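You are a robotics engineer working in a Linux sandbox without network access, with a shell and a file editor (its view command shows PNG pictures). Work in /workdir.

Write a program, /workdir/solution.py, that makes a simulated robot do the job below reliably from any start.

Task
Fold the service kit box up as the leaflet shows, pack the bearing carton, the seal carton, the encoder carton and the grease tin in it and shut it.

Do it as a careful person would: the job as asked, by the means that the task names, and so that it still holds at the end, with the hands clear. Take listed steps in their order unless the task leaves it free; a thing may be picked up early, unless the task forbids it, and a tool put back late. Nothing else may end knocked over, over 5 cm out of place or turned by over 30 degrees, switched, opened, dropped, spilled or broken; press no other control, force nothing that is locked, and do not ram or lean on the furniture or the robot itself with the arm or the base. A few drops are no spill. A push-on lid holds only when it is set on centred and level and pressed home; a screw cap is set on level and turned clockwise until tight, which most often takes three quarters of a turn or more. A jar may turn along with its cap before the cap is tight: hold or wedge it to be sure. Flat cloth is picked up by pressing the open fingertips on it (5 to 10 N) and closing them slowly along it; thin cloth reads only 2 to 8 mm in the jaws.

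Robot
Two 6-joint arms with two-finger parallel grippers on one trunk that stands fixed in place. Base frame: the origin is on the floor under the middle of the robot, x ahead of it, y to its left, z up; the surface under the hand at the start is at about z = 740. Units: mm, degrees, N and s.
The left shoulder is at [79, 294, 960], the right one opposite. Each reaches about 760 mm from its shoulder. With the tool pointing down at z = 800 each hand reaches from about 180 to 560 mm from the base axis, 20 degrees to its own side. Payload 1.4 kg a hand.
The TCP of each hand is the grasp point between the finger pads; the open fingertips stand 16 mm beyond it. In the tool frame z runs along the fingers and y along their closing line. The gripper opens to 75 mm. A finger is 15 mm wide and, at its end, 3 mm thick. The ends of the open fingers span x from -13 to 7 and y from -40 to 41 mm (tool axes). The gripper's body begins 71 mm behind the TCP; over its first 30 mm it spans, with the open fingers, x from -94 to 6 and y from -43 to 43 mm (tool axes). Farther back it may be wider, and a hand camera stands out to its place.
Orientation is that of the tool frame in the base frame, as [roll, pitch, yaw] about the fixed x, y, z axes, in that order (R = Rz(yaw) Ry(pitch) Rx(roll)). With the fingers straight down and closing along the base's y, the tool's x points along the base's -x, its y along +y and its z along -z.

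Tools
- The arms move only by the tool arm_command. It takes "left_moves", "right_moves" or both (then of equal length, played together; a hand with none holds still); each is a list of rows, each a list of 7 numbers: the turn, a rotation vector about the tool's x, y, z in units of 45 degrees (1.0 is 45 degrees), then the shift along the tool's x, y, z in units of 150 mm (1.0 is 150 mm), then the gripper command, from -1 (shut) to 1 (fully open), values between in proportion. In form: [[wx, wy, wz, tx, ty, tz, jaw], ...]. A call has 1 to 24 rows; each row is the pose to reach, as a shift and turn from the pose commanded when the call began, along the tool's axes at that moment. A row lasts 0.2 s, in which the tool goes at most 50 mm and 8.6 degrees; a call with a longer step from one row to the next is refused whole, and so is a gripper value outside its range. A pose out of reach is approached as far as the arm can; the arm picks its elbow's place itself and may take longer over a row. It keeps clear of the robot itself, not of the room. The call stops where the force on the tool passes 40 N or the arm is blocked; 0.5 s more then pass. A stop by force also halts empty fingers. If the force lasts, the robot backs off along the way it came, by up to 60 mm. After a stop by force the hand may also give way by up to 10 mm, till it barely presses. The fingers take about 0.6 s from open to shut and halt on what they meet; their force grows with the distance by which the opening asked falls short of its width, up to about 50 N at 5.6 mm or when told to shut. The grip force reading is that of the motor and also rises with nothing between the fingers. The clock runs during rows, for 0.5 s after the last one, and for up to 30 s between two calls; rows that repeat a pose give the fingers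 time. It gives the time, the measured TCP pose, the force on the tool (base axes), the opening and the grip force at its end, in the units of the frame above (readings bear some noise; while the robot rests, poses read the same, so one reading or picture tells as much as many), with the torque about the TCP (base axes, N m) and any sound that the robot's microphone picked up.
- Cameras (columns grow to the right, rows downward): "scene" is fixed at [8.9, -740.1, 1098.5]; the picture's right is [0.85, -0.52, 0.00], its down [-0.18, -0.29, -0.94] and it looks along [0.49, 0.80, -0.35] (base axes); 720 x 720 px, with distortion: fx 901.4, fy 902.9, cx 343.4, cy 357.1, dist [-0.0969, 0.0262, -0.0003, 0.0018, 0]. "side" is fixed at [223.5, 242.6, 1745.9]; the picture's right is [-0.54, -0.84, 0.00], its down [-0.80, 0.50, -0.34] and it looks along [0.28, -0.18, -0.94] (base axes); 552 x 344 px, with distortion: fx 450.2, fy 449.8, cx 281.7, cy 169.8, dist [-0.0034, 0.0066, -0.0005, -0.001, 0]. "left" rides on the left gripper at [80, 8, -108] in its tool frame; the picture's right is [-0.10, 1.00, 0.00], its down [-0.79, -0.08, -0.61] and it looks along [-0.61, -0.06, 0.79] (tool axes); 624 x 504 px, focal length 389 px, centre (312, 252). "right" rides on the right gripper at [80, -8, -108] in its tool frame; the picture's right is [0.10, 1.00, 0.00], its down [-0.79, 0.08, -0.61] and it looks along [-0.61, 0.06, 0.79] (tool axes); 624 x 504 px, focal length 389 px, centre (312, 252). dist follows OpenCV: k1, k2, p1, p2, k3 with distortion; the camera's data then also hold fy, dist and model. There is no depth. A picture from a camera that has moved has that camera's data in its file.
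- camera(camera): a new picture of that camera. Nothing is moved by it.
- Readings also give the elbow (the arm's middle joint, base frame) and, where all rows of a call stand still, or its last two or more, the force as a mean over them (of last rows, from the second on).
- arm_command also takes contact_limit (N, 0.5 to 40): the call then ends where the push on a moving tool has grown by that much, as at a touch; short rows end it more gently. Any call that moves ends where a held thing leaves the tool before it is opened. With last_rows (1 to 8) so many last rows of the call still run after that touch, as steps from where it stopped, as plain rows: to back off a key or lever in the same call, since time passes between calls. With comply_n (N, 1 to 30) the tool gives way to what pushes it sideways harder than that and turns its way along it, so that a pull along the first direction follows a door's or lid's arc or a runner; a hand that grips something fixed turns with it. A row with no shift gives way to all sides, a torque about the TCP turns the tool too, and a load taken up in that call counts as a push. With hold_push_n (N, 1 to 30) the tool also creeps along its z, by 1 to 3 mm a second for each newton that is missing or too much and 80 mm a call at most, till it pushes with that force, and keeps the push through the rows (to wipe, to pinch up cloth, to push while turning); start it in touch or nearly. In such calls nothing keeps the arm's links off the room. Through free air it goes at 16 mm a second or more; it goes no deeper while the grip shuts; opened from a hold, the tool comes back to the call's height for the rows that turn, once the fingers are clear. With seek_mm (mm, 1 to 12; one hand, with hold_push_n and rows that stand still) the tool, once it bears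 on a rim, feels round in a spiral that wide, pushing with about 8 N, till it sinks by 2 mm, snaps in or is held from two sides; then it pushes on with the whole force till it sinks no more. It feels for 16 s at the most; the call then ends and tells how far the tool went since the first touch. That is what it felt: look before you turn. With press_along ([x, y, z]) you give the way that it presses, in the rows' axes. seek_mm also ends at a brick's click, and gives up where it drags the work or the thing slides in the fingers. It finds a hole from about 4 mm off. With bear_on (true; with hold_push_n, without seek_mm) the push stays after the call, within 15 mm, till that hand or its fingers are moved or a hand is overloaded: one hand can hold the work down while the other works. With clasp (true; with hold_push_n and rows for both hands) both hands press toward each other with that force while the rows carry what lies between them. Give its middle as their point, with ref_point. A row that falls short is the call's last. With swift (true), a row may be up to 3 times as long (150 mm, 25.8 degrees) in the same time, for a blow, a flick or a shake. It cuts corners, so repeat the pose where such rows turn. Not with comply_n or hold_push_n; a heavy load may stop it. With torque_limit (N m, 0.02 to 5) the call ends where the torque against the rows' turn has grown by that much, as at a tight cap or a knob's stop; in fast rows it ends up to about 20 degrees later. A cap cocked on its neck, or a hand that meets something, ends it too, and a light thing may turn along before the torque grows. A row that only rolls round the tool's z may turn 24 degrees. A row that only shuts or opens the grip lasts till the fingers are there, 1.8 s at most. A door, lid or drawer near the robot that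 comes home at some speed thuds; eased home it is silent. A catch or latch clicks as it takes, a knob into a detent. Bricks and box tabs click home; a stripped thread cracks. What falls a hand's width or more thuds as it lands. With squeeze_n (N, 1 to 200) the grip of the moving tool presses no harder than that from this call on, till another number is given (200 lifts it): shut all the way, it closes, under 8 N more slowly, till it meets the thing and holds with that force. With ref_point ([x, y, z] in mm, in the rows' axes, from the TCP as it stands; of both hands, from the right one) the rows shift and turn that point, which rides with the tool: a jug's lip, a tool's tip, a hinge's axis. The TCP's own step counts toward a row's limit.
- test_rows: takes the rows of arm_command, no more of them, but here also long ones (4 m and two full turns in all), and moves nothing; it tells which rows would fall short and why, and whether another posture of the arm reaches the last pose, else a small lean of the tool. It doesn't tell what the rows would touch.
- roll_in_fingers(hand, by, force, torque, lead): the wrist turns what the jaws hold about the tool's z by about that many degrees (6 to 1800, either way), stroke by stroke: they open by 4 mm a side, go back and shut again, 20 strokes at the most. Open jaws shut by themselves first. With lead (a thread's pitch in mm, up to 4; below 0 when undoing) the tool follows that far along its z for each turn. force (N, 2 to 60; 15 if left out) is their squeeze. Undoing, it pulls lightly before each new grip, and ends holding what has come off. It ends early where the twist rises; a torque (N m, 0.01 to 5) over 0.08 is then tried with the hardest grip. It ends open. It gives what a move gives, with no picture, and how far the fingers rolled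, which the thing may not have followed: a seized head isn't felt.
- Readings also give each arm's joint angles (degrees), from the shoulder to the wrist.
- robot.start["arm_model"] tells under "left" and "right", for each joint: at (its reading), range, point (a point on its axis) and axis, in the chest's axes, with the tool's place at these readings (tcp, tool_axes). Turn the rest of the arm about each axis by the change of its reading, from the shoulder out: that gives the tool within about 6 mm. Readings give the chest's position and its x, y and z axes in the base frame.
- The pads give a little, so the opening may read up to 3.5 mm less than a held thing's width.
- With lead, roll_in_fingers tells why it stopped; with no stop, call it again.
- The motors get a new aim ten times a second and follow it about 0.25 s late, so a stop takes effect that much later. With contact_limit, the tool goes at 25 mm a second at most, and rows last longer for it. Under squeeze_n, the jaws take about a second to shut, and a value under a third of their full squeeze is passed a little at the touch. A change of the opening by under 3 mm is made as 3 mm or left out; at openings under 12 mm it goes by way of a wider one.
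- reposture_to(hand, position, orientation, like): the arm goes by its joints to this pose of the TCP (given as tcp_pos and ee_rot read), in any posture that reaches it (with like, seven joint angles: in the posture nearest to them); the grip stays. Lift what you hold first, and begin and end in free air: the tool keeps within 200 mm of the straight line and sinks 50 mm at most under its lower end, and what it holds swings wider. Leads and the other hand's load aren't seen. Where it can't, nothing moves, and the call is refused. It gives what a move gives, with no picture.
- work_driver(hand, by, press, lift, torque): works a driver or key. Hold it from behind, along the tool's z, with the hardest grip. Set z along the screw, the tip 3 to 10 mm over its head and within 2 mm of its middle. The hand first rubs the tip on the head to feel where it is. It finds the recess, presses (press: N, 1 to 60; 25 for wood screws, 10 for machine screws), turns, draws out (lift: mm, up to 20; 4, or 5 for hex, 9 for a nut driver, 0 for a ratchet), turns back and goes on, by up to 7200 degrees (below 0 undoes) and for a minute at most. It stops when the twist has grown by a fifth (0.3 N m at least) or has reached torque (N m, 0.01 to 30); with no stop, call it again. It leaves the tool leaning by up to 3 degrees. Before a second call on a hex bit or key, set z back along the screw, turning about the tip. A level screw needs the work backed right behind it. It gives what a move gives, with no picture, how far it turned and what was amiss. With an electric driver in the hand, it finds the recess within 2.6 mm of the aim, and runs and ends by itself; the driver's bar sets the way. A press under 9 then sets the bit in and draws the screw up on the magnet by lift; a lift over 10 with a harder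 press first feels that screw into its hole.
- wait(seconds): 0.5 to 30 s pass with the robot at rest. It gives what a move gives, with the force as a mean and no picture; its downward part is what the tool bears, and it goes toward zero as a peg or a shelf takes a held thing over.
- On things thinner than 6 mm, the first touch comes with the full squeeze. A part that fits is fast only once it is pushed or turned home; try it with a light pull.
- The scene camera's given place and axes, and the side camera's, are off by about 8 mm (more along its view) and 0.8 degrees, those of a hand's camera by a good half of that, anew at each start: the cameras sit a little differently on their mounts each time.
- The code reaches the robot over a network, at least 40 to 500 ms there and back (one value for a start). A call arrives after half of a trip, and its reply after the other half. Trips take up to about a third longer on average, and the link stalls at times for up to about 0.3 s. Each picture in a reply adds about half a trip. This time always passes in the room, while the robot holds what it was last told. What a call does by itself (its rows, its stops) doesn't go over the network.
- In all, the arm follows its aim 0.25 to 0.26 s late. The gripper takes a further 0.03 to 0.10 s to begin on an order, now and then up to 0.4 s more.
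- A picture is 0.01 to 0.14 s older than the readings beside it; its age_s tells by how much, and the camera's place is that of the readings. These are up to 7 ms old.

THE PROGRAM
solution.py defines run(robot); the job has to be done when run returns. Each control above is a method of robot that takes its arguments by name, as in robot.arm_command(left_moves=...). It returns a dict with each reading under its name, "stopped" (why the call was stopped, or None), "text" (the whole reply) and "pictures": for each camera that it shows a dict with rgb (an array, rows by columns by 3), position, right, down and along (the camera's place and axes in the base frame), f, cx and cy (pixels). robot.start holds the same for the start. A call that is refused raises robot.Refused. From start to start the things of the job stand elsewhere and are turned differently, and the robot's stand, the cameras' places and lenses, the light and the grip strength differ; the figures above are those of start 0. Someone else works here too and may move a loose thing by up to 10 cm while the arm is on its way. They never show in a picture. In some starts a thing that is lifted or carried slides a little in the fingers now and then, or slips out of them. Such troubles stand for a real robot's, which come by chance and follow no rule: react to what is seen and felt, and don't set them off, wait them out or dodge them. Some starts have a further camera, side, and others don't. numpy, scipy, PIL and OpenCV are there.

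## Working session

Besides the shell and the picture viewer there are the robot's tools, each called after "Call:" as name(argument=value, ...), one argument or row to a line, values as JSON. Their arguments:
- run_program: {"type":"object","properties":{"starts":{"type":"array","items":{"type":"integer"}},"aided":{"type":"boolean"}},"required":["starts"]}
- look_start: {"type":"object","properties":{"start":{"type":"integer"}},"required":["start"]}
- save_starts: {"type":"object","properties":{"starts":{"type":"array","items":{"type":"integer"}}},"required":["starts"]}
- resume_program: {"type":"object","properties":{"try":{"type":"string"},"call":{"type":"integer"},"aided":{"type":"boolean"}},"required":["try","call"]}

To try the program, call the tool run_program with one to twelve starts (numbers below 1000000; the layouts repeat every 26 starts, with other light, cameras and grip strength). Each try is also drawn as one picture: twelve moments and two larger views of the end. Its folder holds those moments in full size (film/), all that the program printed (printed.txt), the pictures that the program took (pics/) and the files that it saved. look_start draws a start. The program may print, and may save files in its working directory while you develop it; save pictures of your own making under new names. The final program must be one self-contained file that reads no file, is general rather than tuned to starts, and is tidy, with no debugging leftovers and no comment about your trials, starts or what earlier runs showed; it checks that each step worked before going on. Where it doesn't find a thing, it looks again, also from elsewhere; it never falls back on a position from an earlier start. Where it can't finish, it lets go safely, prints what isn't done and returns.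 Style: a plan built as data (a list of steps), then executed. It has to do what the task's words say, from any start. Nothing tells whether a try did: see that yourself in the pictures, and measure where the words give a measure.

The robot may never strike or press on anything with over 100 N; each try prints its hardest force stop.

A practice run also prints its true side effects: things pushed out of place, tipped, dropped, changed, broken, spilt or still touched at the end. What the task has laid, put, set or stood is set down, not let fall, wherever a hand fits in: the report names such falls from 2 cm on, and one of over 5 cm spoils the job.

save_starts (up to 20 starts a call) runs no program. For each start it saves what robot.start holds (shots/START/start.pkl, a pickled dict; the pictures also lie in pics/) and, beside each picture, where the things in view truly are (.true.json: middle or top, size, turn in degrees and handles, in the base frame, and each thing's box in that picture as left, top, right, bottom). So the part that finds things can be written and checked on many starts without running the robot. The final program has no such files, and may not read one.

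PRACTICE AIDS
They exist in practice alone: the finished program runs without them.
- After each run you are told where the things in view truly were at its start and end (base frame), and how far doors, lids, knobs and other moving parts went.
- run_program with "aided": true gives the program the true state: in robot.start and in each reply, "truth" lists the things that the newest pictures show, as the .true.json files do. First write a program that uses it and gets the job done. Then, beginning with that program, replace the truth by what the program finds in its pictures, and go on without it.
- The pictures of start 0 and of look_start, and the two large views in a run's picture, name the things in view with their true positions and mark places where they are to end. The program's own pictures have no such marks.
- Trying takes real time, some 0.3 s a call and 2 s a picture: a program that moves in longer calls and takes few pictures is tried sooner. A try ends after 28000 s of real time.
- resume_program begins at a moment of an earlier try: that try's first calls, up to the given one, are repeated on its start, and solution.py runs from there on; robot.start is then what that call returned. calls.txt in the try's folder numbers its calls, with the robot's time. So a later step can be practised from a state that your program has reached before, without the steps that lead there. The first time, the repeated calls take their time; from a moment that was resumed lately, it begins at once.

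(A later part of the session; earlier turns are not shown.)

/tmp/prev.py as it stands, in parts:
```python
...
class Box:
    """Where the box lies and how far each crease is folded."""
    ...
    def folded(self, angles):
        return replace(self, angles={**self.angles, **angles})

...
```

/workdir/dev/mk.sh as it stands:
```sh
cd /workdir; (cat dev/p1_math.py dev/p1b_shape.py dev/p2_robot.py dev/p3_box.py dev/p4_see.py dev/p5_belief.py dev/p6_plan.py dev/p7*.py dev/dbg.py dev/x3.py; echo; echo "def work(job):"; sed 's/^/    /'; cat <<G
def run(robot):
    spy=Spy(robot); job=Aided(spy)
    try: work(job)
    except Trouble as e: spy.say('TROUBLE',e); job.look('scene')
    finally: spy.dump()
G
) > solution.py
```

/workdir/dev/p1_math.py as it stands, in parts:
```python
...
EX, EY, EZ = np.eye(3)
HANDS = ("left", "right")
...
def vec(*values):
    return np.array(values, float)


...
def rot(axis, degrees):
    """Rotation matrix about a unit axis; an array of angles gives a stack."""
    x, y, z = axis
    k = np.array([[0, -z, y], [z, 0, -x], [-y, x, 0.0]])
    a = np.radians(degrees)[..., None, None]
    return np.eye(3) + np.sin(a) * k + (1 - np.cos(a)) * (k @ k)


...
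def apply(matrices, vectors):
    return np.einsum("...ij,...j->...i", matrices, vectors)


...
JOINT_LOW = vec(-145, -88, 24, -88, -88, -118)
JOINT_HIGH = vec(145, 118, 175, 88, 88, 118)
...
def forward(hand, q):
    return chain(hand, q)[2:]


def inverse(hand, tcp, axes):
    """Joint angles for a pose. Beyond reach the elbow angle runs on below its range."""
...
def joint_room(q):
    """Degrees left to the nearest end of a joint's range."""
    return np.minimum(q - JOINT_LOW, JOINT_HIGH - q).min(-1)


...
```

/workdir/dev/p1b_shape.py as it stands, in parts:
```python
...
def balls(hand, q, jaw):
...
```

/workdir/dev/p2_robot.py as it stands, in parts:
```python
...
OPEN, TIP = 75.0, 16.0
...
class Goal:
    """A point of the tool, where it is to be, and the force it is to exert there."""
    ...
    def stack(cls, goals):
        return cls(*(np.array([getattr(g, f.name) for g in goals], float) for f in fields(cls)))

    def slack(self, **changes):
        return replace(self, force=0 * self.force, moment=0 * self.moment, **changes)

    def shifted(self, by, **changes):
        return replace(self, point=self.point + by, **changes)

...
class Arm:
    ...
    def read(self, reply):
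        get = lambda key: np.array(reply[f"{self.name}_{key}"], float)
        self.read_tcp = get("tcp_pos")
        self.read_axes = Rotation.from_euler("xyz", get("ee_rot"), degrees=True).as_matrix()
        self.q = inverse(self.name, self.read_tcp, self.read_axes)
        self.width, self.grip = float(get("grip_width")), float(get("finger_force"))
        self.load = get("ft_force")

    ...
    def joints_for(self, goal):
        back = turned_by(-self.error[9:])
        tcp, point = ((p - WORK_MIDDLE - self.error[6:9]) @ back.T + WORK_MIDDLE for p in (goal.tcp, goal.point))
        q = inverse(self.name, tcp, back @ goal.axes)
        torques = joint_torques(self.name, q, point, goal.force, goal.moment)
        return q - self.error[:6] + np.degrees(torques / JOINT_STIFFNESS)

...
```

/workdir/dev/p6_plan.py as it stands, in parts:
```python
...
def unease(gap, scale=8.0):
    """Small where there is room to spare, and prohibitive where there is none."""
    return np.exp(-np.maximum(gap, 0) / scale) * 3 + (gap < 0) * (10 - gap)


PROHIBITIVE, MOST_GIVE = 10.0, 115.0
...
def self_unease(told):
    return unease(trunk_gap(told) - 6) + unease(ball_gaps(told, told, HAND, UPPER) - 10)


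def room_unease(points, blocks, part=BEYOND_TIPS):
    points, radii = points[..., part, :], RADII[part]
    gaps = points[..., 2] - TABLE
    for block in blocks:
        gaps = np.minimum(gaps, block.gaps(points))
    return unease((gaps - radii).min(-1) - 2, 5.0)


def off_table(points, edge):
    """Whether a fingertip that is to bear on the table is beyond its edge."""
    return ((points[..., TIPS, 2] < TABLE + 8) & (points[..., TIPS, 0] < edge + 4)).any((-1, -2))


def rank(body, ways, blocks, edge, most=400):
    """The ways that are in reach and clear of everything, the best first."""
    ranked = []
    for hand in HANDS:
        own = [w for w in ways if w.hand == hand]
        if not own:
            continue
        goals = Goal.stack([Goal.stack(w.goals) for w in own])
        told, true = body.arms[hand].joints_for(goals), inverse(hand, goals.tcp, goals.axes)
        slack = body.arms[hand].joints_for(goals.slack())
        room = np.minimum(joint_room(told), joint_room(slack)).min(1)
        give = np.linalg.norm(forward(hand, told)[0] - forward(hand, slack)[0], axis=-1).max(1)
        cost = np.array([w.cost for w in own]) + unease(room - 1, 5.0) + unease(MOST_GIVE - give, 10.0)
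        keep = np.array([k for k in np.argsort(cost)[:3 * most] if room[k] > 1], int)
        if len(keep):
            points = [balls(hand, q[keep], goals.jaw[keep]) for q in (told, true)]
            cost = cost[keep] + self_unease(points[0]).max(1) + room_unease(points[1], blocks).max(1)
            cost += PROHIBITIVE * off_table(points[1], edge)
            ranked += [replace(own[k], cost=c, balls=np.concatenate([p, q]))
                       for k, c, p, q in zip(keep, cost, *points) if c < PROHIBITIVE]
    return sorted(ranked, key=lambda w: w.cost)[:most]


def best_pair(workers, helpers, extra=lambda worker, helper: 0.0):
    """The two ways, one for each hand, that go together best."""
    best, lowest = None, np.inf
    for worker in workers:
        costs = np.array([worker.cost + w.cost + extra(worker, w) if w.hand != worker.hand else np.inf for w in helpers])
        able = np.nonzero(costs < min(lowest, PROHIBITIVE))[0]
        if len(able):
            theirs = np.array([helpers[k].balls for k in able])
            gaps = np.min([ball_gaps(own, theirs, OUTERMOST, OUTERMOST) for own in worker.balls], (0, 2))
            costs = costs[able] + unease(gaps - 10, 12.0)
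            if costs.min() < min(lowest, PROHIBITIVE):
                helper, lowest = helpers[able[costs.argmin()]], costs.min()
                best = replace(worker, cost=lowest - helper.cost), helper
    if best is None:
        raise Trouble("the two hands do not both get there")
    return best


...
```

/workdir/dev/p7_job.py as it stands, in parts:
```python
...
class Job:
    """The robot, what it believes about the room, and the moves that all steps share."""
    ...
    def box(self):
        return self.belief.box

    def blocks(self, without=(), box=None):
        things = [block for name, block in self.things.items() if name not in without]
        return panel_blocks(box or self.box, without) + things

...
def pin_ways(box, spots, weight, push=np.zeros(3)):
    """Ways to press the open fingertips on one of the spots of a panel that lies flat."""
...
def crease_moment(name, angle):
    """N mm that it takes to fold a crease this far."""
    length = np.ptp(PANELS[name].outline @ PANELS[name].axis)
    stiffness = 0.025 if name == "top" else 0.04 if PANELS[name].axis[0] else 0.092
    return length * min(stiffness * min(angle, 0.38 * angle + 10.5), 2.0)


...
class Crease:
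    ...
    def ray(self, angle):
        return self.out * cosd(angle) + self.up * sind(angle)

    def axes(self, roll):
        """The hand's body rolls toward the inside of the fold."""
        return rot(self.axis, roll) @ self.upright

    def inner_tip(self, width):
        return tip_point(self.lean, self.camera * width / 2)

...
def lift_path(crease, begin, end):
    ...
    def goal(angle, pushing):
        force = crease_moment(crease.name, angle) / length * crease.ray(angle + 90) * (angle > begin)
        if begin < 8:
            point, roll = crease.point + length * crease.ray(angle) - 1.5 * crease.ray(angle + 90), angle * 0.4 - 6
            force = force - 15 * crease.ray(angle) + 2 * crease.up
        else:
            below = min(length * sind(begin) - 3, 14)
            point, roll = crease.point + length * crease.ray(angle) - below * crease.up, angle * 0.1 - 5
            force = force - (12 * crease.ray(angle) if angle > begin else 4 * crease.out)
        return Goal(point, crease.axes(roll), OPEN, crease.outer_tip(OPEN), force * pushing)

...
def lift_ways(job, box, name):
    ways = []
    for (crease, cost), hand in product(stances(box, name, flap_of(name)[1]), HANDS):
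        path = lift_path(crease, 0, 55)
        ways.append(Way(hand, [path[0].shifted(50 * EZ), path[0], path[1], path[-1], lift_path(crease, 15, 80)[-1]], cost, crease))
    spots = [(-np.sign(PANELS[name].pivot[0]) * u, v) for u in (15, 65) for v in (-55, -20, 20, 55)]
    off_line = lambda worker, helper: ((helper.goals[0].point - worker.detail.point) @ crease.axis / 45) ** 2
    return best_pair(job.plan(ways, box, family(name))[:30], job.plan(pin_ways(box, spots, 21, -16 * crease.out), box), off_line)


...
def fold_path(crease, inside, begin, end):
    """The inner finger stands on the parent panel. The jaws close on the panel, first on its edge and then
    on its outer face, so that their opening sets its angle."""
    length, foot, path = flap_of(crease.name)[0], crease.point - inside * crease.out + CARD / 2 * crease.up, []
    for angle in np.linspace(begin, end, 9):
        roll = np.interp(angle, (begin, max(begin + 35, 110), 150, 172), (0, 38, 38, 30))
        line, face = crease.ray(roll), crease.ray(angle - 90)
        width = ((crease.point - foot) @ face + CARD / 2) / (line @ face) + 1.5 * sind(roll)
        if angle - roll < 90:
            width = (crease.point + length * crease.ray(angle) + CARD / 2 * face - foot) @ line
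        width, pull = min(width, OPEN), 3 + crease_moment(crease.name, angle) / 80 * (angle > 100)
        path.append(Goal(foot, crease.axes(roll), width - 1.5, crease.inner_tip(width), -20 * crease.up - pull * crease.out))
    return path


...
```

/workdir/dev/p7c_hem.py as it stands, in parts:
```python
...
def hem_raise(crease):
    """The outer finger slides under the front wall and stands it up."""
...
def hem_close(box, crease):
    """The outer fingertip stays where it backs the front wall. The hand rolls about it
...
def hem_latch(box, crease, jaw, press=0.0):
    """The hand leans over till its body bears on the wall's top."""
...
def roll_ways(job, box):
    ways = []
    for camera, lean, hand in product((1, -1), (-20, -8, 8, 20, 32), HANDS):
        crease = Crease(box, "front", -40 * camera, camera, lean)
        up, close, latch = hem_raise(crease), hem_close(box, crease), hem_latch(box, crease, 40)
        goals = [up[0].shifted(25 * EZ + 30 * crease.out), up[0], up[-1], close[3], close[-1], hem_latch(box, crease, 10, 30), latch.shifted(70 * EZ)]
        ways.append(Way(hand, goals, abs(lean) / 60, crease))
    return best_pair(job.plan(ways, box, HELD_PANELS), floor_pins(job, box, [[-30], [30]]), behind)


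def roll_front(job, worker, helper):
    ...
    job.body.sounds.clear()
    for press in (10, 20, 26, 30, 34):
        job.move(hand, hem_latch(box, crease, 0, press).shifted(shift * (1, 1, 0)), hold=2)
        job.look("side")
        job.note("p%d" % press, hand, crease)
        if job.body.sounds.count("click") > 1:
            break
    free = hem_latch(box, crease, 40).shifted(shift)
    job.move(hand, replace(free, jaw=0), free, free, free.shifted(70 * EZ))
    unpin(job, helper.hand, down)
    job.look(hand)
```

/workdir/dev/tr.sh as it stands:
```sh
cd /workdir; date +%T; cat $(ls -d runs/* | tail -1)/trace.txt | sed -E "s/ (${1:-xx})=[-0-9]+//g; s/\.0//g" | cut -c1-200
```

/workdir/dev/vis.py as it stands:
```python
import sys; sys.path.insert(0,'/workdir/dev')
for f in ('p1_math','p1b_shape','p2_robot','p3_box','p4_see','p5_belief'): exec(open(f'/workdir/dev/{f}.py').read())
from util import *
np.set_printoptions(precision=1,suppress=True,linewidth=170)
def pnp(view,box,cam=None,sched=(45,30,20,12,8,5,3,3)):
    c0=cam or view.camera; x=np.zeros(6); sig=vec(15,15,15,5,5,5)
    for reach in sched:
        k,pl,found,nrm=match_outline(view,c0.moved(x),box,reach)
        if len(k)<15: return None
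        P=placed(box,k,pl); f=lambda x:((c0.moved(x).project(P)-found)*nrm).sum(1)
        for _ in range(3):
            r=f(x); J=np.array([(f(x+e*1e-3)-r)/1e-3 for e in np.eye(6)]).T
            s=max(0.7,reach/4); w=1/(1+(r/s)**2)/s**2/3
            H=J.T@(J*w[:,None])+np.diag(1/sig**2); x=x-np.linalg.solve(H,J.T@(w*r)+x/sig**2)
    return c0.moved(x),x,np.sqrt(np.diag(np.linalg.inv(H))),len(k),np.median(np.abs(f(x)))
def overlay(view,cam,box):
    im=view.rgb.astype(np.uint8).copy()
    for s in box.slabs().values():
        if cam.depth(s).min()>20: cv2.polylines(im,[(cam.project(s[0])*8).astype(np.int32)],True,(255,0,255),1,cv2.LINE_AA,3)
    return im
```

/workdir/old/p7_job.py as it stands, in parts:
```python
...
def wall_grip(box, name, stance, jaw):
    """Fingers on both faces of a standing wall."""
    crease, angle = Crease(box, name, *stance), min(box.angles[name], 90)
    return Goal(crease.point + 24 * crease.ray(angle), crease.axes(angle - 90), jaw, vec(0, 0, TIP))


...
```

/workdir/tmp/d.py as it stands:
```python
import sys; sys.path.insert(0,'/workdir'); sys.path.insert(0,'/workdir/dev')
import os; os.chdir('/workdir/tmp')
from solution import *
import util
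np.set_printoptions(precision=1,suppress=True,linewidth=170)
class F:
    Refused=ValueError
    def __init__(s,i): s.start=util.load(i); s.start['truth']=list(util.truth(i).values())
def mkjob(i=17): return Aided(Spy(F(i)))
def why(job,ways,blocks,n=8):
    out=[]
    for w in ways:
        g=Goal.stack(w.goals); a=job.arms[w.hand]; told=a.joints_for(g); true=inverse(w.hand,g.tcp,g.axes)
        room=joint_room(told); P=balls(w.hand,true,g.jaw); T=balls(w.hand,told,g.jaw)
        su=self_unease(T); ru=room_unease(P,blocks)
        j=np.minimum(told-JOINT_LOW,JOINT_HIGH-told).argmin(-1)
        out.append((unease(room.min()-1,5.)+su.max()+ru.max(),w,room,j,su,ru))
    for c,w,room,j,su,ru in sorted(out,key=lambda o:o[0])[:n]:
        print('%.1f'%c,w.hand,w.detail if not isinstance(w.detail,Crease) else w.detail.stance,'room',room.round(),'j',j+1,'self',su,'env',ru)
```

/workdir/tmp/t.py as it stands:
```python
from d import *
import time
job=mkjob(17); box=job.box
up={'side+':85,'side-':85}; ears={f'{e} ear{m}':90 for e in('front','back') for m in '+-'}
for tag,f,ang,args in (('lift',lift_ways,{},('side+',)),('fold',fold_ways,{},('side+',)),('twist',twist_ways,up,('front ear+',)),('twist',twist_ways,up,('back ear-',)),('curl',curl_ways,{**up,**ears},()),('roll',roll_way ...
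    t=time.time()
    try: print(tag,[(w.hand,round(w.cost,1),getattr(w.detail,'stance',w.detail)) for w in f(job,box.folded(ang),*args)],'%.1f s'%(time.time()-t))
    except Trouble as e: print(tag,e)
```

```bash
cd /workdir; python3 - <<'E'
s=open('tmp/d.py').read()
s=s[:s.index('def why')]+'''def why(job,ways,blocks,n=4):
    out=[]
    for w in ways:
        g=Goal.stack(w.goals); a=job.arms[w.hand]; told=a.joints_for(g); true=inverse(w.hand,g.tcp,g.axes); sl=a.joints_for(g.slack())
        room=np.minimum(joint_room(told),joint_room(sl)); P=balls(w.hand,true,g.jaw); T=balls(w.hand,told,g.jaw)
        give=np.linalg.norm(forward(w.hand,told)[0]-forward(w.hand,sl)[0],axis=-1)
        su=self_unease(T); ru=room_unease(P,blocks)
        j=np.minimum(told-JOINT_LOW,JOINT_HIGH-told).argmin(-1)
        out.append((unease(room.min()-1,5.)+su.max()+ru.max()+unease(MOST_GIVE-give.max(),10.),w,room,j,su,ru,give))
    for c,w,room,j,su,ru,give in sorted(out,key=lambda o:o[0])[:n]:
        print('  %.1f'%c,w.hand,getattr(w.detail,'stance',w.detail),'room',room.round(),'j',j+1,'give',give.round(),'self',su,'env',ru)
def verbose(job):
    def plan(ways,box,without=()):
        if len(ways)<500: why(job,ways,job.blocks(without,box))
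        return Job.plan(job,ways,box,without)
    job.plan=plan
'''
open('tmp/d.py','w').write(s)
E
cd tmp; sed -i 's/^job=mkjob(17);/job=mkjob(17); verbose(job);/' t.py; OMP_NUM_THREADS=1 python3 t.py
```

```text
  1.5 right (-55, -1, -25) room [21. 21. 21. 20. 20.] j [6 6 6 6 6] give [  0.   0.  68. 105.  86.] self [0. 0. 0. 0. 0.] env [0.  0.4 0.4 0.  0. ]
  1.9 right (-28, -1, -25) room [18. 18. 18. 16. 16.] j [6 6 6 6 6] give [  0.   0.  69. 107.  89.] self [0. 0. 0. 0. 0.] env [0.  0.4 0.4 0.  0. ]
  2.4 right (0, -1, -25) room [14. 14. 14. 12. 12.] j [6 6 6 6 6] give [  0.   0.  70. 109.  91.] self [0. 0. 0. 0. 0.] env [0.  0.4 0.4 0.  0. ]
  2.5 right (-28, 1, 15) room [13. 22. 14. 54. 39.] j [4 4 4 4 4] give [  0.   0.  78. 112.  86.] self [0. 0. 0. 0. 0.] env [0. 0. 0. 0. 0.]
lift [('right', np.float64(6.8), (-28, -1, -25)), ('left', np.float64(0.7), (np.float64(-65.0), 55))] 2.7 s
  22.9 right (-55, 1, -10) room [ 8. 21. 57. 27. 54.] j [4 4 3 4 3] give [  0.  77. 124.  71. 117.] self [0. 0. 0. 0. 0.] env [0.  0.  0.2 0.  0.2]
  31.1 right (-55, 1, 0) room [17. 30. 50. 35. 46.] j [4 4 3 4 3] give [  0.  75. 133.  70. 126.] self [0. 0. 0. 0. 0.] env [0.  0.  0.1 0.  0.1]
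  31.6 right (-28, 1, 0) room [13. 26. 55. 33. 51.] j [4 4 3 4 3] give [  0.  77. 133.  72. 126.] self [0. 0. 0. 0. 0.] env [0.  0.  0.1 0.  0.1]
  33.5 right (0, 1, 0) room [ 6. 20. 60. 29. 57.] j [3 4 3 4 3] give [  0.  80. 134.  75. 127.] self [0. 0. 0. 0. 0.] env [0.  0.  0.1 0.  0.1]
fold it is out of reach
  0.2 right ('front ear+', (1, 15), 16, 0) room [42. 61. 60. 65. 24. 42. 64.] j [6 3 3 3 6 6 4] give [0. 0. 0. 0. 0. 0. 0.] self [0. 0. 0. 0. 0. 0. 0.] env [0.1 0.  0.  0.  0.1 0.  0. ]
  0.2 right ('front ear+', (1, 15), 16, 25) room [65. 61. 60. 65. 24. 57. 64.] j [3 3 3 3 6 4 4] give [0. 0. 0. 0. 0. 0. 0.] self [0. 0. 0. 0. 0. 0. 0.] env [0.  0.  0.  0.  0.1 0.  0. ]
  0.3 right ('front ear+', (1, 30), 8, 0) room [35. 56. 53. 62. 18. 35. 58.] j [6 3 3 5 6 6 3] give [0. 0. 0. 0. 0. 0. 0.] self [0. 0. 0. 0. 0. 0. 0.] env [0.  0.  0.1 0.  0.2 0.  0. ]
  0.3 right ('front ear+', (1, 30), 8, 25) room [65. 56. 53. 62. 18. 58. 58.] j [5 3 3 5 6 4 3] give [0. 0. 0. 0. 0. 0. 0.] self [0. 0. 0. 0. 0. 0. 0.] env [0.  0.  0.1 0.  0.2 0.  0. ]
twist [('right', np.float64(1.9), ('front ear+', (1, 15), 8, 0)), ('left', np.float64(0.1), (-45, np.float64(160.0)))] 1.5 s
  0.2 left ('back ear-', (-1, 0), 16, 25) room [16. 36. 28. 25. 24. 16. 18.] j [6 6 4 4 4 6 4] give [0. 0. 0. 0. 0. 0. 0.] self [0. 0. 0. 0. 0. 0. 0.] env [0.  0.  0.  0.  0.1 0.  0. ]
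  0.7 left ('back ear-', (-1, 0), 8, 25) room [13. 33. 38. 34. 34. 13. 27.] j [6 6 4 4 4 6 4] give [0. 0. 0. 0. 0. 0. 0.] self [0. 0. 0. 0. 0. 0. 0.] env [0.  0.  0.  0.  0.4 0.  0. ]
  0.7 right ('back ear-', (-1, 0), 8, 0) room [30. 26. 31. 37. 13. 18. 20.] j [4 4 4 4 6 4 4] give [0. 0. 0. 0. 0. 0. 0.] self [0. 0. 0. 0. 0. 0. 0.] env [0.  0.  0.  0.  0.4 0.  0. ]
  0.7 right ('back ear-', (-1, 0), 8, 25) room [27. 26. 31. 37. 13. 15. 20.] j [4 4 4 4 6 4 4] give [0. 0. 0. 0. 0. 0. 0.] self [0. 0. 0. 0. 0. 0. 0.] env [0.  0.  0.  0.  0.4 0.  0. ]
twist [('left', np.float64(2.1), ('back ear-', (-1, 0), 16, 25)), ('right', np.float64(0.1), (-45, np.float64(-160.0)))] 1.3 s
  0.0 right (15, 1, 32) room [41. 38. 50. 41.] j [3 3 3 3] give [ 0.  0. 32. 28.] self [0. 0. 0. 0.] env [0. 0. 0. 0.]
  0.0 right (0, 1, 20) room [52. 48. 60. 52.] j [3 3 3 3] give [ 0.  0. 31. 27.] self [0. 0. 0. 0.] env [0. 0. 0. 0.]
  0.0 right (15, 1, 20) room [56. 52. 59. 55.] j [3 3 4 3] give [ 0.  0. 32. 28.] self [0. 0. 0. 0.] env [0. 0. 0. 0.]
  0.1 right (-15, 1, 8) room [52. 59. 44. 54.] j [4 3 4 4] give [ 0.  0. 31. 26.] self [0. 0. 0. 0.] env [0.  0.  0.1 0. ]
curl [('right', np.float64(2.1), (-15, 1, 8)), ('left', np.float64(2.2), (np.int64(-20), 30))] 1.8 s
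  18.0 right (-40, 1, 8) room [31. 29. 16. 50. 56.  7. -4.] j [5 5 5 3 4 4 4] give [ 0.  0. 21. 11. 34. 73.  0.] self [0. 0. 0. 0. 0. 0. 0.] env [0.  0.1 0.  0.  0.  0.  0. ]
  18.0 right (-40, 1, 20) room [27. 28. 20. 35. 48.  7. -4.] j [5 5 5 3 3 4 4] give [ 0.  0. 22. 14. 35. 73.  0.] self [0. 0. 0. 0. 0. 0. 0.] env [0.  0.1 0.  0.  0.  0.  0. ]
  18.1 right (-40, 1, -8) room [13. 24. 16. 48. 36.  7. -4.] j [4 4 5 4 4 4 4] give [ 0.  0. 22. 10. 33. 73.  0.] self [0. 0. 0. 0. 0. 0. 0.] env [0.  0.2 0.  0.  0.  0.  0. ]
  18.3 right (-40, 1, 32) room [27. 27. 17. 22. 36.  7. -4.] j [5 3 4 3 3 4 4] give [ 0.  0. 24. 17. 37. 73.  0.] self [0.1 0.1 0.2 0.3 0.1 0.  0. ] env [0.  0.2 0.  0.  0.  0.  0. ]
roll it is out of reach
```

```bash
cd /workdir; python3 - <<'E'
s=open('dev/p7_job.py').read()
s=s.replace('''        width, pull = min(width, OPEN), 3 + crease_moment(crease.name, angle) / 80 * (angle > 100)
        path.append(Goal(foot, crease.axes(roll), width - 1.5, crease.inner_tip(width), -20 * crease.up - pull * crease.out))''','''        width, (weight, pull) = min(width, OPEN), (20, 3) if angle < 115 else (16, 5)
        path.append(Goal(foot, crease.axes(roll), width - 1.5, crease.inner_tip(width), -weight * crease.up - pull * crease.out))''')
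open('dev/p7_job.py','w').write(s)
s=open('dev/p7c_hem.py').read()
s=s.replace('''        up, close, latch = hem_raise(crease), hem_close(box, crease), hem_latch(box, crease, 40)
        goals = [up[0].shifted(25 * EZ + 30 * crease.out), up[0], up[-1], close[3], close[-1], hem_latch(box, crease, 10, 30), latch.shifted(70 * EZ)]''','''        up, close = hem_raise(crease), hem_close(box, crease)
        goals = [up[0].shifted(25 * EZ + 30 * crease.out), up[0], up[-1], close[3], close[-1], hem_latch(box, crease, 10, 30),
                 wall_grip(box.folded({"front": 90}), "front", crease.stance, 40).shifted(60 * EZ)]''')
s=s.replace("free, free, free.shifted(70 * EZ))","free, free, worker.goals[-1])")
open('dev/p7c_hem.py','w').write(s)
E
bash dev/mk.sh < tmp/body.txt; cd tmp;  OMP_NUM_THREADS=1 python3 t.py | grep -v '^  '
```

```text
lift [('right', np.float64(6.8), (-28, -1, -25)), ('left', np.float64(0.7), (np.float64(-65.0), 55))] 2.6 s
fold [('right', np.float64(1.4), (-55, 1, 0))] 0.6 s
twist [('right', np.float64(1.9), ('front ear+', (1, 15), 8, 0)), ('left', np.float64(0.1), (-45, np.float64(160.0)))] 1.4 s
twist [('left', np.float64(2.1), ('back ear-', (-1, 0), 16, 25)), ('right', np.float64(0.1), (-45, np.float64(-160.0)))] 1.3 s
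curl [('right', np.float64(2.1), (-15, 1, 8)), ('left', np.float64(2.2), (np.int64(-20), 30))] 1.9 s
roll [('right', np.float64(3.6), (-40, 1, 8)), ('left', np.float64(3.0), (np.int64(-30), 45))] 1.5 s
```

Call:
run_program(
  starts=[17],
  aided=true,
)

```text
start 17: the program ran to its end; ended at 126 s after 76 calls; force stops 0; side effects: sk box right side is still touched; picture: runs/076_start17/film.png
truly, at the start (base frame, mm): service kit box middle [391.0, -77.0, 741.0], turned 0.0 degrees; bearing carton middle [302.0, -438.0, 748.0], turned 109.0 degrees; service kit box inside top [391.0, -75.0, 743.0], turned 0.0 degrees; seal carton middle [438.0, -441.0, 748.0], turned -105.0 degrees; encoder carton middle [551.0, 367.0, 749.0], turned 67.0 degrees; grease tin middle [265.0, 311.0, 749.0], turned 45.0 degrees; service kit box left back ear middle [273.0, 31.0, 741.0], turned to 0.0 degrees (shut 90.0, open 0.0); service kit box left lid wing middle [284.0, 138.0, 741.0], turned to 0.0 degrees (shut 90.0, open 0.0); service kit box back wall middle [391.0, 31.0, 741.0], turned to -0.0 degrees (shut 90.0, open 0.0); service kit box left side middle [272.0, -76.0, 741.0], turned to 0.0 degrees (shut 90.0, open 0.0); service kit box lid middle [391.0, 134.0, 741.0], turned to 0.0 degrees (shut 90.0, open 0.0); service kit box left front ear middle [272.0, -184.0, 741.0], turned to -0.0 degrees (shut 90.0, open 0.0); service kit box front wall middle [390.0, -185.0, 741.0], turned to -0.0 degrees (shut 90.0, open 0.0); service kit box wall top middle [390.0, -215.0, 741.0], turned to -0.0 degrees (shut 90.0, open 0.0); service kit box inner wall middle [390.0, -244.0, 741.0], turned to -0.0 degrees (shut 90.0, open 0.0); service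 kit box lid flap middle [391.0, 233.0, 741.0], turned to 0.0 degrees (shut 90.0, open 0.0)
truly, at the end (base frame, mm): service kit box middle [412.0, -77.0, 742.0], turned 1.0 degrees; bearing carton middle [302.0, -438.0, 748.0], turned 109.0 degrees; service kit box inside top [412.0, -76.0, 743.0], turned 1.0 degrees; seal carton middle [438.0, -441.0, 748.0], turned -105.0 degrees; encoder carton middle [551.0, 367.0, 749.0], turned 67.0 degrees; grease tin middle [265.0, 311.0, 749.0], turned 45.0 degrees; service kit box right side middle [512.0, -76.0, 767.0], turned to 71.1 degrees (shut 90.0, open 0.0); service kit box right front ear middle [514.0, -183.0, 767.0], turned to -0.2 degrees (shut 90.0, open 0.0); service kit box front wall middle [414.0, -186.0, 742.0], turned to 0.0 degrees (shut 90.0, open 0.0); service kit box wall top middle [414.0, -216.0, 742.0], turned to -0.0 degrees (shut 90.0, open 0.0); service kit box inner wall middle [415.0, -245.0, 742.0], turned to -0.0 degrees (shut 90.0, open 0.0); service kit box right back ear middle [510.0, 32.0, 767.0], turned to 0.1 degrees (shut 90.0, open 0.0); service kit box back wall middle [410.0, 31.0, 742.0], turned to -0.0 degrees (shut 90.0, open 0.0); box leaflet middle [694.0, -101.0, 873.0], turned -71.0 degrees; service kit box left side middle [294.0, -80.0, 742.0], turned to 0.2 degrees (shut 90.0, open 0.0); service kit box left front ear middle [296.0, -187.0, 742.0], turned to 0.3 degrees (shut 90.0, open 0.0)
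truly, parts that move: service kit box left back ear turns from 90 (shut) to 0 (open) degrees: 0 at the start, 0 to 0.2 on the way, 0.2 at the end; service kit box left lid wing turns from 90 (shut) to 0 (open) degrees: 0 at the start, 0 to 0.2 on the way, 0.2 at the end; service kit box back wall turns from 90 (shut) to 0 (open) degrees: -0 at the start, -0.5 to 0.1 on the way, -0 at the end; service kit box left side turns from 90 (shut) to 0 (open) degrees: 0 at the start, 0 to 0.2 on the way, 0.2 at the end; service kit box lid turns from 90 (shut) to 0 (open) degrees: 0 at the start, -0.1 to 0 on the way, -0.1 at the end; service kit box left front ear turns from 90 (shut) to 0 (open) degrees: -0 at the start, -0 to 0.4 on the way, 0.3 at the end; service kit box front wall turns from 90 (shut) to 0 (open) degrees: -0 at the start, -0 to 0.4 on the way, 0 at the end; service kit box wall top turns from 90 (shut) to 0 (open) degrees: -0 at the start, -0 to -0 on the way, -0 at the end
```

```bash
cd /workdir; bash dev/tr.sh | grep -v 'touch'
```

```text
05:14:25
0 lift side+ right (-28, -1, -25) 6.8 0.7 (np.float64(-65), 55)
5 look  box [391, -77, 741] 0 0 t=12/7
9    up out (33,23) in (-39,1) ph17 w75 S0 [16, -1, -1] 101mm 20° | [-6, 0, 17] rs=31 [388, -80, 741] -2
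11 look rs=10 box [388, -80, 741] -2 0 t=22/12
15    up out (26,18) in (-49,11) ph7 w75 S1 [12, -1, 0] 86mm 18° | [-4, 1, 16] rs=33 [377, -89, 741] -8
17 look rs=13 box [377, -89, 741] -8 0 t=30/17
22    up out (23,27) in (-52,20) ph6 w75 S0 [13, 1, 2] 87mm 18° | [-3, 1, 18] rs=53 [374, -90, 741] -10
24 look rs=24 box [374, -90, 741] -10 0 t=40/23
29    up out (3,17) in (-72,14) ph2 w75 S0 [3, 1, 5] 70mm 14° | [-4, 3, 16] rs=84 [374, -90, 741] -10
31 look rs=44 box [374, -91, 741] -10 0 t=49/28
32 fold side+ right (-55, 1, 0) 0.5
35 look rs=44 box [374, -91, 741] -10 0 t=59/32
38    stand out (44,0) in (-31,1) ph-0 w75 S0 [0, 1, 8] 25mm 2° | [0, 0, -1] rs=44 [374, -91, 741] -10
39    to 135 w21.9 out (-13,13) in (-31,-1) ph38 w22 S0 [2, -2, 18] 87mm 17° | [0, 1, -1] rs=126 [374, -90, 741] -10
41 look rs=65 box [374, -90, 741] -10 0 t=69/37
45    stand out (29,0) in (-46,0) ph-0 w75 S0 [-1, -1, 9] 24mm 2° | [0, 1, -1] rs=65 [374, -90, 741] -10
46    ! stopped in row 17 (right hand): the held thing left the tool; the commanded pose is now the measured one
47    to 152 w23 out (-28,12) in (-46,-2) ph37 w23 S0 [4, -2, 16] 83mm 16° | [1, 0, 1] rs=135 [369, -88, 741] -11
49 look rs=73 box [368, -87, 741] -11 0 t=83/44
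53    stand out (25,-3) in (-50,2) ph-4 w75 S0 [-2, 0, 13] 22mm 2° | [1, 0, 0] rs=73 [368, -87, 741] -11
54    to 171 w11.5 out (-32,14) in (-42,8) ph33 w12 S6 [4, -3, 17] 91mm 18° | [0, -1, 0] rbe=-10 rs=142 rfe=-10 [365, -84, 741] -12
56 look rs=78 box [364, -84, 742] -12 0 t=96/50
60    stand out (23,-3) in (-51,1) ph-3 w74 S0 [1, 1, 13] 21mm 2° | [-1, 0, 0] rs=78 [364, -84, 742] -12
61    to 172 w10.9 out (-36,12) in (-46,6) ph32 w12 S7 [4, -4, 16] 87mm 18° | [1, -1, 0] rbe=-10 rs=142 rfe=-10 [356, -77, 741] -14
63 look rs=81 box [355, -77, 742] -14 0 t=108/56
63 slide right ('side+', (-35, 1, 30)) 0.3
65 look rs=81 box [355, -77, 742] -14 0 t=112/58
75    ! right hand out of reach, approached as far as the arm can: row 9 (row 9: joint 4 at its end (1 is at the shoulder); short by 21 mm and 2 degrees)
75 TROUBLE a pose was out of reach
76 look rs=71 box [412, -77, 742] 1 0 t=126/66
```

```bash
cd /workdir; python3 - <<'E'
s=open('dev/p7_job.py').read()
s=s.replace("force = force - 15 * crease.ray(angle) + 2 * crease.up","force = force - 12 * crease.ray(angle) + 2 * crease.up")
s=s.replace("force = force - (12 * crease.ray(angle) if","force = force - (9 * crease.ray(angle) if")
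s=s.replace("pin_ways(box, spots, 21, -16 * crease.out)","pin_ways(box, spots, 21, -13 * crease.out)")
open('dev/p7_job.py','w').write(s)
E
bash dev/mk.sh < tmp/body.txt; cat > tmp/map.py <<'E'
from d import *
import time
from multiprocessing import Pool
job=mkjob(17); job.things={}
for a in job.arms.values(): a.error=np.zeros(12)
up={'side+':80,'side-':80}; ears={f'{e} ear{m}':90 for e in('front','back') for m in '+-'}; hem={**up,**ears,'side+':90,'side-':90,'front':90,'top':80,'inner':100}
S={'lift+':(lift_ways,{'side-':80},('side+',)),'lift-':(lift_ways,{},('side-',)),'fold+':(fold_ways,{},('side+',)),'fold-':(fold_ways,{},('side-',)),
 'fe+':(twist_ways,up,('front ear+',)),'fe-':(twist_ways,up,('front ear-',)),'be+':(twist_ways,up,('back ear+',)),'be-':(twist_ways,up,('back ear-',)),
 'curl':(curl_ways,{**up,**ears},()),'roll':(roll_ways,{**up,**ears,'front':30,'top':36},()),
 'pw+':(pinch_ways,hem,('wing+',)),'pw-':(pinch_ways,hem,('wing-',)),'fw+':(fold_ways,hem,('wing+',)),'fw-':(fold_ways,hem,('wing-',)),'pf':(pinch_ways,hem,('flap',)),'ff':(fold_ways,hem,('flap',))}
def one(a):
    k,x,y,yaw=a; f,ang,args=S[k]
    try: return sum(w.cost for w in f(job,Box(vec(x,y),yaw).folded(ang),*args))
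    except Trouble: return 99
if __name__=='__main__':
  XS=(350,390,430,470); YS=(100,0,-100); YAW=(-30,0,30)
  with Pool(2) as p:
    for k in sys.argv[1:]:
        r=np.array(p.map(one,[(k,x,y,w) for x in XS for w in YAW for y in YS])).reshape(len(XS),-1)
        print(k,' yaw',YAW,'y',YS)
        for x,row in zip(XS,r): print('  ',x,' | '.join(' '.join('%4.1f'%c if c<50 else '   -' for c in part) for part in row.reshape(len(YAW),-1)),flush=True)
E
cd tmp; time OMP_NUM_THREADS=1 python3 map.py lift+ lift- fold+ fold- fe+ fe- be+ be- curl roll pw+ pw- fw+ fw- pf ff
```

```text
lift+  yaw (-30, 0, 30) y (100, 0, -100)
   350  4.9  4.8  5.6 |  6.1  6.9  6.1 |  5.6  4.8  4.9
   390  5.1  5.1  6.3 |  6.3  7.6  6.3 |  6.3  5.1  5.1
   430  5.4  5.5  6.9 |  6.7  8.0  6.7 |  6.9  5.5  5.4
   470  5.8  6.1  8.7 |    -    -    - |  8.7  6.1  5.8
lift-  yaw (-30, 0, 30) y (100, 0, -100)
   350  3.5  3.4  3.0 |    -    -    - |  3.0  3.4  3.5
   390  4.4  3.9  3.1 |  7.3  7.5  7.3 |  3.1  3.9  4.4
   430  9.6  4.0  3.6 |  7.4    -  7.4 |  3.6  4.0  9.6
   470    -  5.7  5.5 |  7.0    -  7.0 |  5.5  5.7    -
fold+  yaw (-30, 0, 30) y (100, 0, -100)
   350  0.4  0.3  0.2 |  0.6  0.8  0.6 |  0.2  0.3  0.4
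   390  0.6  0.3  0.3 |  1.1    -  1.1 |  0.3  0.3  0.6
   430  1.3  0.6  0.4 |  3.1    -  3.1 |  0.4  0.6  1.3
   470    -  1.3  1.1 |    -    -    - |  1.1  1.3    -
fold-  yaw (-30, 0, 30) y (100, 0, -100)
   350  0.9  0.3  0.2 |  3.0  4.1  3.0 |  0.2  0.3  0.9
   390  0.4  0.2  0.2 |  0.5  0.5  0.5 |  0.2  0.2  0.4
   430  0.3  0.2  0.2 |  0.7  0.7  0.7 |  0.2  0.2  0.3
   470  1.8  0.2  0.2 |  1.2  1.2  1.2 |  0.2  0.2  1.8
fe+  yaw (-30, 0, 30) y (100, 0, -100)
   350    -  6.5  3.7 |  3.1  2.2  2.1 |  3.4  2.8  2.9
   390    -    -  3.6 |  2.8  2.1  2.1 |    -  2.7  2.7
   430    -    -  3.3 |  9.0  2.2  2.1 |    -  3.0  2.6
   470    -    -  3.2 |    -  4.3  2.1 |    -    -  4.4
fe-  yaw (-30, 0, 30) y (100, 0, -100)
   350    -    -    - |  2.9  2.2  2.0 |  2.0  2.0  2.0
   390    -    -  4.6 |  2.4  2.1  1.8 |  1.8  1.9  1.8
   430    -    -  3.8 |  2.4  2.1  1.8 |  2.1  1.8  1.8
   470    -    -  3.6 |  2.6  2.2  1.7 |  2.3  1.8  1.7
be+  yaw (-30, 0, 30) y (100, 0, -100)
   350  2.9  2.8  3.4 |  2.1  2.2  3.1 |  3.7  6.5    -
   390  2.7  2.7    - |  2.1  2.1  2.8 |  3.6    -    -
   430  2.6  3.0    - |  2.1  2.2  9.0 |  3.3    -    -
   470  4.4    -    - |  2.1  4.3    - |  3.2    -    -
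be-  yaw (-30, 0, 30) y (100, 0, -100)
   350  2.0  2.0  2.0 |  2.0  2.2  2.9 |    -    -    -
   390  1.8  1.9  1.8 |  1.8  2.1  2.4 |  4.6    -    -
   430  1.8  1.8  2.1 |  1.8  2.1  2.4 |  3.8    -    -
   470  1.7  1.8  2.3 |  1.7  2.2  2.6 |  3.6    -    -
curl  yaw (-30, 0, 30) y (100, 0, -100)
   350  5.0  4.8  5.9 |  3.1  3.1  4.1 |  3.2  3.3  3.9
   390  4.4  4.2  4.5 |  3.1  3.4  5.1 |  3.6  3.5  4.5
   430  5.5  4.5  5.9 |  3.7  4.1    - |  4.1  4.1  6.1
   470    -  5.3    - |  4.2  5.2    - |  5.0  5.3    -
roll  yaw (-30, 0, 30) y (100, 0, -100)
   350    -    -    - |    -  5.0  6.4 |    -    -  7.8
   390    -    -    - |    -  6.3  7.4 |    -    -    -
   430  6.5  6.0  7.4 |    -    -    - |    -    -    -
   470    -  6.4    - |    -    -    - |    -    -    -
pw+  yaw (-30, 0, 30) y (100, 0, -100)
   350    -    -    - |  2.2  2.1  2.4 |    -    -    -
   390    -    -    - |    -    -    - |  1.2  0.9  1.0
   430    -    -    - |    -    -    - |  0.8  0.7  0.7
   470    -    -    - |    -    -    - |  1.1  0.8  0.9
pw-  yaw (-30, 0, 30) y (100, 0, -100)
   350  1.7    -    - |    -    -    - |    -    -    -
   390  4.5    -    - |  1.9  1.9  2.0 |    -    -    -
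   430    -    -    - |  3.9  3.0  2.3 |  3.3  3.2  3.5
   470    -    -    - |    -    -  5.9 |  0.9  0.8  0.8
fw+  yaw (-30, 0, 30) y (100, 0, -100)
   350  1.5  4.9    - |  0.7  0.6  0.5 |    -    -    -
   390    -    -    - |  1.0  0.9  0.9 |  1.5  1.3  1.7
   430    -    -    - |  1.7  1.6  2.2 |  0.3  0.3  0.2
   470    -    -    - |  3.6  3.7    - |  0.4  0.3  0.2
fw-  yaw (-30, 0, 30) y (100, 0, -100)
   350  0.6  3.5  4.2 |  1.1  1.1  1.2 |    -    -    -
   390  2.1    -    - |  0.5  0.5  0.5 |    -    -    -
   430    -    -    - |  2.0  1.5  0.8 |  0.8  0.8  0.8
   470    -    -    - |    -    -  2.0 |  0.3  0.2  0.2
pf  yaw (-30, 0, 30) y (100, 0, -100)
   350  1.1  0.9  1.1 |  0.4  0.3  0.4 |    -    -    -
   390  3.2  2.2  3.4 |  0.4  0.3  0.4 |  1.3  1.5  2.6
   430    -    -    - |  0.4  0.4  0.4 |  0.5  0.6  1.5
   470    -    -    - |  0.6  0.5  0.5 |  0.4  0.6  1.3
ff  yaw (-30, 0, 30) y (100, 0, -100)
   350  0.3  0.2  0.2 |  0.2  0.2  0.2 |  2.1  2.2  2.6
   390  0.5  0.3  0.3 |  0.2  0.2  0.2 |  0.6  0.7  1.4
   430  0.9  0.6  0.6 |  0.2  0.2  0.2 |  0.3  0.3  1.6
   470    -  1.9    - |  0.2  0.2  0.2 |  0.2  0.2  1.4
real	2m57.038s
user	5m12.024s
sys	0m24.673s
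```

```bash
cd /workdir/tmp; cat > t.py <<'E'
from map import *
verbose(job)
for k,x,y,w in (('roll',430,0,0),('roll',430,-100,0),('roll',430,0,30),('roll',390,100,0),('pw-',490,0,0),('pw+',430,0,0),('pw+',430,0,-15),('lift-',430,0,0)):
    print(k,x,y,w); print(one((k,x,y,w)))
E
OMP_NUM_THREADS=1 python3 t.py | cut -c1-210
```

```text
roll 430 0 0
  31.3 right (-40, 1, 8) room [ 28.  29.  22.  56.  49. -17.  40.] j [5 5 5 5 4 4 4] give [ 0.  0. 21. 13. 38. 93.  0.] self [0. 0. 0. 0. 0. 0. 0.] env [0.  0.1 0.  0.  0.  0.  0. ]
  31.3 right (-40, 1, 20) room [ 30.  32.  31.  46.  65. -17.  56.] j [5 5 5 3 3 4 4] give [ 0.  0. 22. 15. 39. 93.  0.] self [0. 0. 0. 0. 0. 0. 0.] env [0.  0.1 0.  0.  0.  0.  0. ]
  31.4 right (-40, 1, 32) room [ 28.  27.  11.  34.  54. -17.  56.] j [3 3 4 3 3 4 3] give [ 0.  0. 25. 18. 41. 93.  0.] self [0. 0. 0. 0. 0. 0. 0.] env [0.  0.2 0.  0.  0.  0.  0. ]
  31.4 right (-40, 1, -8) room [ 29.  29.  14.  50.  28. -17.  19.] j [4 5 5 5 4 4 4] give [ 0.  0. 23. 12. 35. 93.  0.] self [0. 0. 0. 0. 0. 0. 0.] env [0.  0.2 0.  0.  0.  0.  0. ]
99
roll 430 -100 0
  3.1 right (-40, 1, 8) room [30. 29. 14. 51. 56.  1. 46.] j [5 5 5 5 4 4 4] give [ 0.  0. 23. 14. 35. 81.  0.] self [0. 0. 0. 0. 0. 0. 0.] env [0.  0.1 0.  0.  0.  0.  0. ]
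  3.1 right (-40, 1, 20) room [26. 26. 17. 43. 53.  1. 56.] j [5 5 5 3 3 4 3] give [ 0.  0. 24. 17. 36. 81.  0.] self [0. 0. 0. 0. 0. 0. 0.] env [0.  0.1 0.  0.  0.  0.  0. ]
  3.1 right (-40, 1, 32) room [25. 27. 24. 29. 40.  1. 42.] j [5 5 5 3 3 4 3] give [ 0.  0. 27. 20. 36. 81.  0.] self [0. 0. 0. 0. 0. 0. 0.] env [0.  0.2 0.  0.  0.  0.  0. ]
  3.2 right (-40, 1, -8) room [ 6. 15. 17. 42. 35.  1. 25.] j [4 4 5 4 4 4 4] give [ 0.  0. 24. 13. 34. 81.  0.] self [0. 0. 0. 0. 0. 0. 0.] env [0.  0.2 0.  0.  0.  0.  0. ]
99
roll 430 0 30
  57.8 right (-40, 1, 8) room [-21. -15.  -2.  36.  44. -29.  36.] j [4 4 4 4 4 3 4] give [  0.   0.  29.  22.  42. 103.   0.] self [ 0.  0.  0.  0.  0. 14.  0.] env [0. 0. 0. 0. 0. 0. 0.]
  57.9 right (-40, 1, 20) room [  9.  24.  13.  47.  65. -29.  56.] j [4 4 5 5 4 3 4] give [  0.   0.  29.  24.  42. 103.   0.] self [ 0.  0.  0.  0.  0. 14.  0.] env [0.  0.1 0.  0.  0.  0.  0. ]
  58.0 right (-40, 1, 32) room [ 23.  23.  13.  47.  58. -29.  61.] j [5 5 5 5 3 3 3] give [  0.   0.  33.  28.  42. 103.   0.] self [ 0.  0.  0.  0.  0. 14.  0.] env [0.  0.2 0.  0.  0.  0.  0. ]
  63.6 right (-40, 1, -8) room [-35. -30. -35.   1.  16. -29.   4.] j [3 3 4 4 4 3 4] give [  0.   0.  34.  21.  41. 103.   0.] self [ 0.   0.   0.2  0.   0.  14.   0. ] env [0. 0. 0. 0. 0. 0. 0.]
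99
roll 390 100 0
  31.7 right (-40, 1, 8) room [ 33.  36.  36.  61.  42. -17.  34.] j [5 5 5 3 4 4 4] give [  0.   0.  21.  10.  38. 101.   0.] self [0. 0. 0. 0. 0. 0. 0.] env [0.  0.1 0.  0.  0.  0.  0. ]
  31.7 right (-40, 1, 20) room [ 28.  30.  19.  49.  56. -17.  47.] j [3 3 4 3 4 4 4] give [  0.   0.  24.  13.  41. 101.   0.] self [0. 0. 0. 0. 0. 0. 0.] env [0.  0.1 0.  0.  0.  0.  0. ]
  31.8 right (40, -1, -20) room [-12.  -8.   7. -10. -16. -13. -14.] j [6 6 6 6 6 6 6] give [  0.   0.  41.  25.  43. 109.   0.] self [0. 0. 0. 0. 0. 0. 0.] env [0.  0.5 0.  0.  0.  0.  0. ]
  31.8 right (-40, 1, -8) room [ 28.  28.  23.  53.  23. -17.  14.] j [5 5 5 5 4 4 4] give [  0.   0.  19.  10.  35. 101.   0.] self [0. 0. 0. 0. 0. 0. 0.] env [0.  0.2 0.  0.  0.  0.  0. ]
99
pw- 490 0 0
  28.9 left (205, 1, 42) room [ 30.  30.  30.  30. -13.] j [6 6 6 6 4] give [ 0.  0. 95. 98. 87.] self [0. 0. 0. 0. 0.] env [0.  0.  0.  0.  0.8]
  31.1 left (205, -1, -10) room [ 24.  24.  23.  22. -16.] j [6 6 6 6 4] give [ 0.  0. 91. 93. 87.] self [0. 0. 0. 0. 0.] env [0. 0. 0. 0. 1.]
  31.1 left (228, 1, 42) room [ 25.  25.  25.  25. -16.] j [6 6 6 6 4] give [ 0.  0. 91. 95. 86.] self [0. 0. 0. 0. 0.] env [0.  0.  0.  0.  0.8]
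  31.2 left (228, -1, -10) room [ 28.  28.  27.  26. -16.] j [6 6 6 6 4] give [ 0.  0. 88. 91. 86.] self [0. 0. 0. 0. 0.] env [0. 0. 0. 0. 1.]
99
pw+ 430 0 0
  31.2 left (205, -1, -10) room [ 9. 21. 22. 30. 49.] j [4 4 4 4 3] give [  0.   0.  98.  94. 132.] self [0. 0. 0. 0. 0.] env [0. 0. 0. 0. 1.]
  31.2 left (228, -1, -10) room [12. 24. 24. 32. 46.] j [4 4 4 4 3] give [  0.   0.  98.  93. 132.] self [0. 0. 0. 0. 0.] env [0. 0. 0. 0. 1.]
  32.0 left (250, -1, -10) room [15. 26. 27. 34. 43.] j [4 4 4 4 3] give [  0.   0.  98.  93. 133.] self [0. 0. 0. 0. 0.] env [0. 0. 0. 0. 1.]
  37.4 left (250, -1, 42) room [18. 22. 20. 18. 22.] j [4 6 6 6 6] give [  0.   0. 104.  99. 138.] self [0. 0. 0. 0. 0.] env [0.  0.  0.  0.  0.8]
99
pw+ 430 0 -15
  93.2 left (205, -1, 42) room [-22. -20. -19. -14.  13.] j [3 3 3 3 6] give [  0.   0. 124. 118. 158.] self [0. 0. 0. 0. 0.] env [0.  0.  0.  0.  0.8]
  93.3 left (228, 1, -10) room [-20. -18. -17. -11.  39.] j [3 3 3 3 6] give [  0.   0. 121. 116. 160.] self [0. 0. 0. 0. 0.] env [0. 0. 0. 0. 1.]
  93.4 left (205, 1, -10) room [-19. -16. -15.  -2.  37.] j [3 3 3 3 6] give [  0.   0. 122. 116. 162.] self [0. 0. 0. 0. 0.] env [0. 0. 0. 0. 1.]
  93.8 left (250, 1, -10) room [-22. -19. -18. -13.  42.] j [3 3 3 3 6] give [  0.   0. 122. 116. 159.] self [0. 0. 0. 0. 0.] env [0. 0. 0. 0. 1.]
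99
lift- 430 0 0
  0.1 right (-28, -1, 15) room [62. 59. 60. 36. 48.] j [4 3 3 4 4] give [ 0.  0. 75. 63. 38.] self [0. 0. 0. 0. 0.] env [0. 0. 0. 0. 0.]
  0.1 left (28, 1, 15) room [62. 59. 60. 36. 48.] j [4 3 3 4 4] give [ 0.  0. 75. 63. 38.] self [0. 0. 0. 0. 0.] env [0. 0. 0. 0. 0.]
  0.1 left (0, 1, 15) room [60. 65. 67. 34. 46.] j [4 3 3 4 4] give [ 0.  0. 75. 64. 39.] self [0. 0. 0. 0. 0.] env [0. 0. 0. 0. 0.]
  0.1 right (0, -1, 15) room [60. 65. 67. 34. 46.] j [4 3 3 4 4] give [ 0.  0. 75. 64. 39.] self [0. 0. 0. 0. 0.] env [0. 0. 0. 0. 0.]
99
```

```bash
cd /workdir; cp dev/p7* dev/p6_plan.py old/; python3 - <<'E'
s=open('dev/p6_plan.py').read()
a=s.index('def rank('); b=s.index('def best_pair(')
s=s[:a]+'''def strain(arm, goals):
    """How near the joints come to their ends, and the arm to being blocked, over a row of goals."""
    told, slack = arm.joints_for(goals), arm.joints_for(goals.slack())
    room = np.minimum(joint_room(told), joint_room(slack)).min(-1)
    give = np.linalg.norm(forward(arm.name, told)[0] - forward(arm.name, slack)[0], axis=-1).max(-1)
    return unease(room - 3, 6.0) + unease(MOST_GIVE - give, 10.0), told


def stacked(ways):
    return Goal.stack([Goal.stack(w.goals) for w in ways])


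def rank(body, ways, blocks, edge, most=300):
    """The ways that are in reach and clear of everything, the best first."""
    ranked = []
    for hand in HANDS:
        own = [w for w in ways if w.hand == hand]
        if not own:
            continue
        goals = stacked(own)
        cost, told = strain(body.arms[hand], goals)
        cost += [w.cost for w in own]
        keep = np.array([k for k in np.argsort(cost)[:2 * most] if cost[k] < PROHIBITIVE], int)
        if len(keep):
            points = [balls(hand, q[keep], goals.jaw[keep]) for q in (told, inverse(hand, goals.tcp, goals.axes))]
            cost = cost[keep] + self_unease(points[0]).max(1) + room_unease(points[1], blocks).max(1)
            cost += PROHIBITIVE * off_table(points[1], edge)
            ranked += [replace(own[k], cost=c, balls=np.concatenate([p, q]))
                       for k, c, p, q in zip(keep, cost, *points) if c < PROHIBITIVE]
    return sorted(ranked, key=lambda w: w.cost)[:most]


def strain_elsewhere(arm, ways, box, places):
    """The least strain on an arm if the box, and its ways with it, lay at each of the places (x, y, yaw)."""
    own = [w for w in ways if w.hand == arm.name]
    own = own[::len(own) // 60 | 1]
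    goals, costs = stacked(own), []
    for part in np.array_split(places, len(places) // 60 + 1):
        turn = rot(EZ, part[:, 2] - box.yaw)[:, None, None]
        point = apply(turn, goals.point - vec(*box.centre, 0)) + (part * (1, 1, 0))[:, None, None]
        moved = Goal(point, turn @ goals.axes, goals.jaw, goals.offset, apply(turn, goals.force), apply(turn, goals.moment))
        costs.append((strain(arm, moved)[0] + [w.cost for w in own]).min(1))
    return np.concatenate(costs)


'''+s[b:]
s=s.replace('''def best_pair(workers, helpers, extra=lambda worker, helper: 0.0):''','''def best_pair(workers, helpers, extra):''')
open('dev/p6_plan.py','w').write(s)
E
grep -n "def bracing" -A60 dev/p7_job.py | head -5
```

```text
112:def bracing(down, force):
113-    """The holding hand's goal while the other one pushes on the box with `force`."""
114-    return replace(down, force=down.force - 0.7 * force * (1, 1, 0))
115-
116-
```

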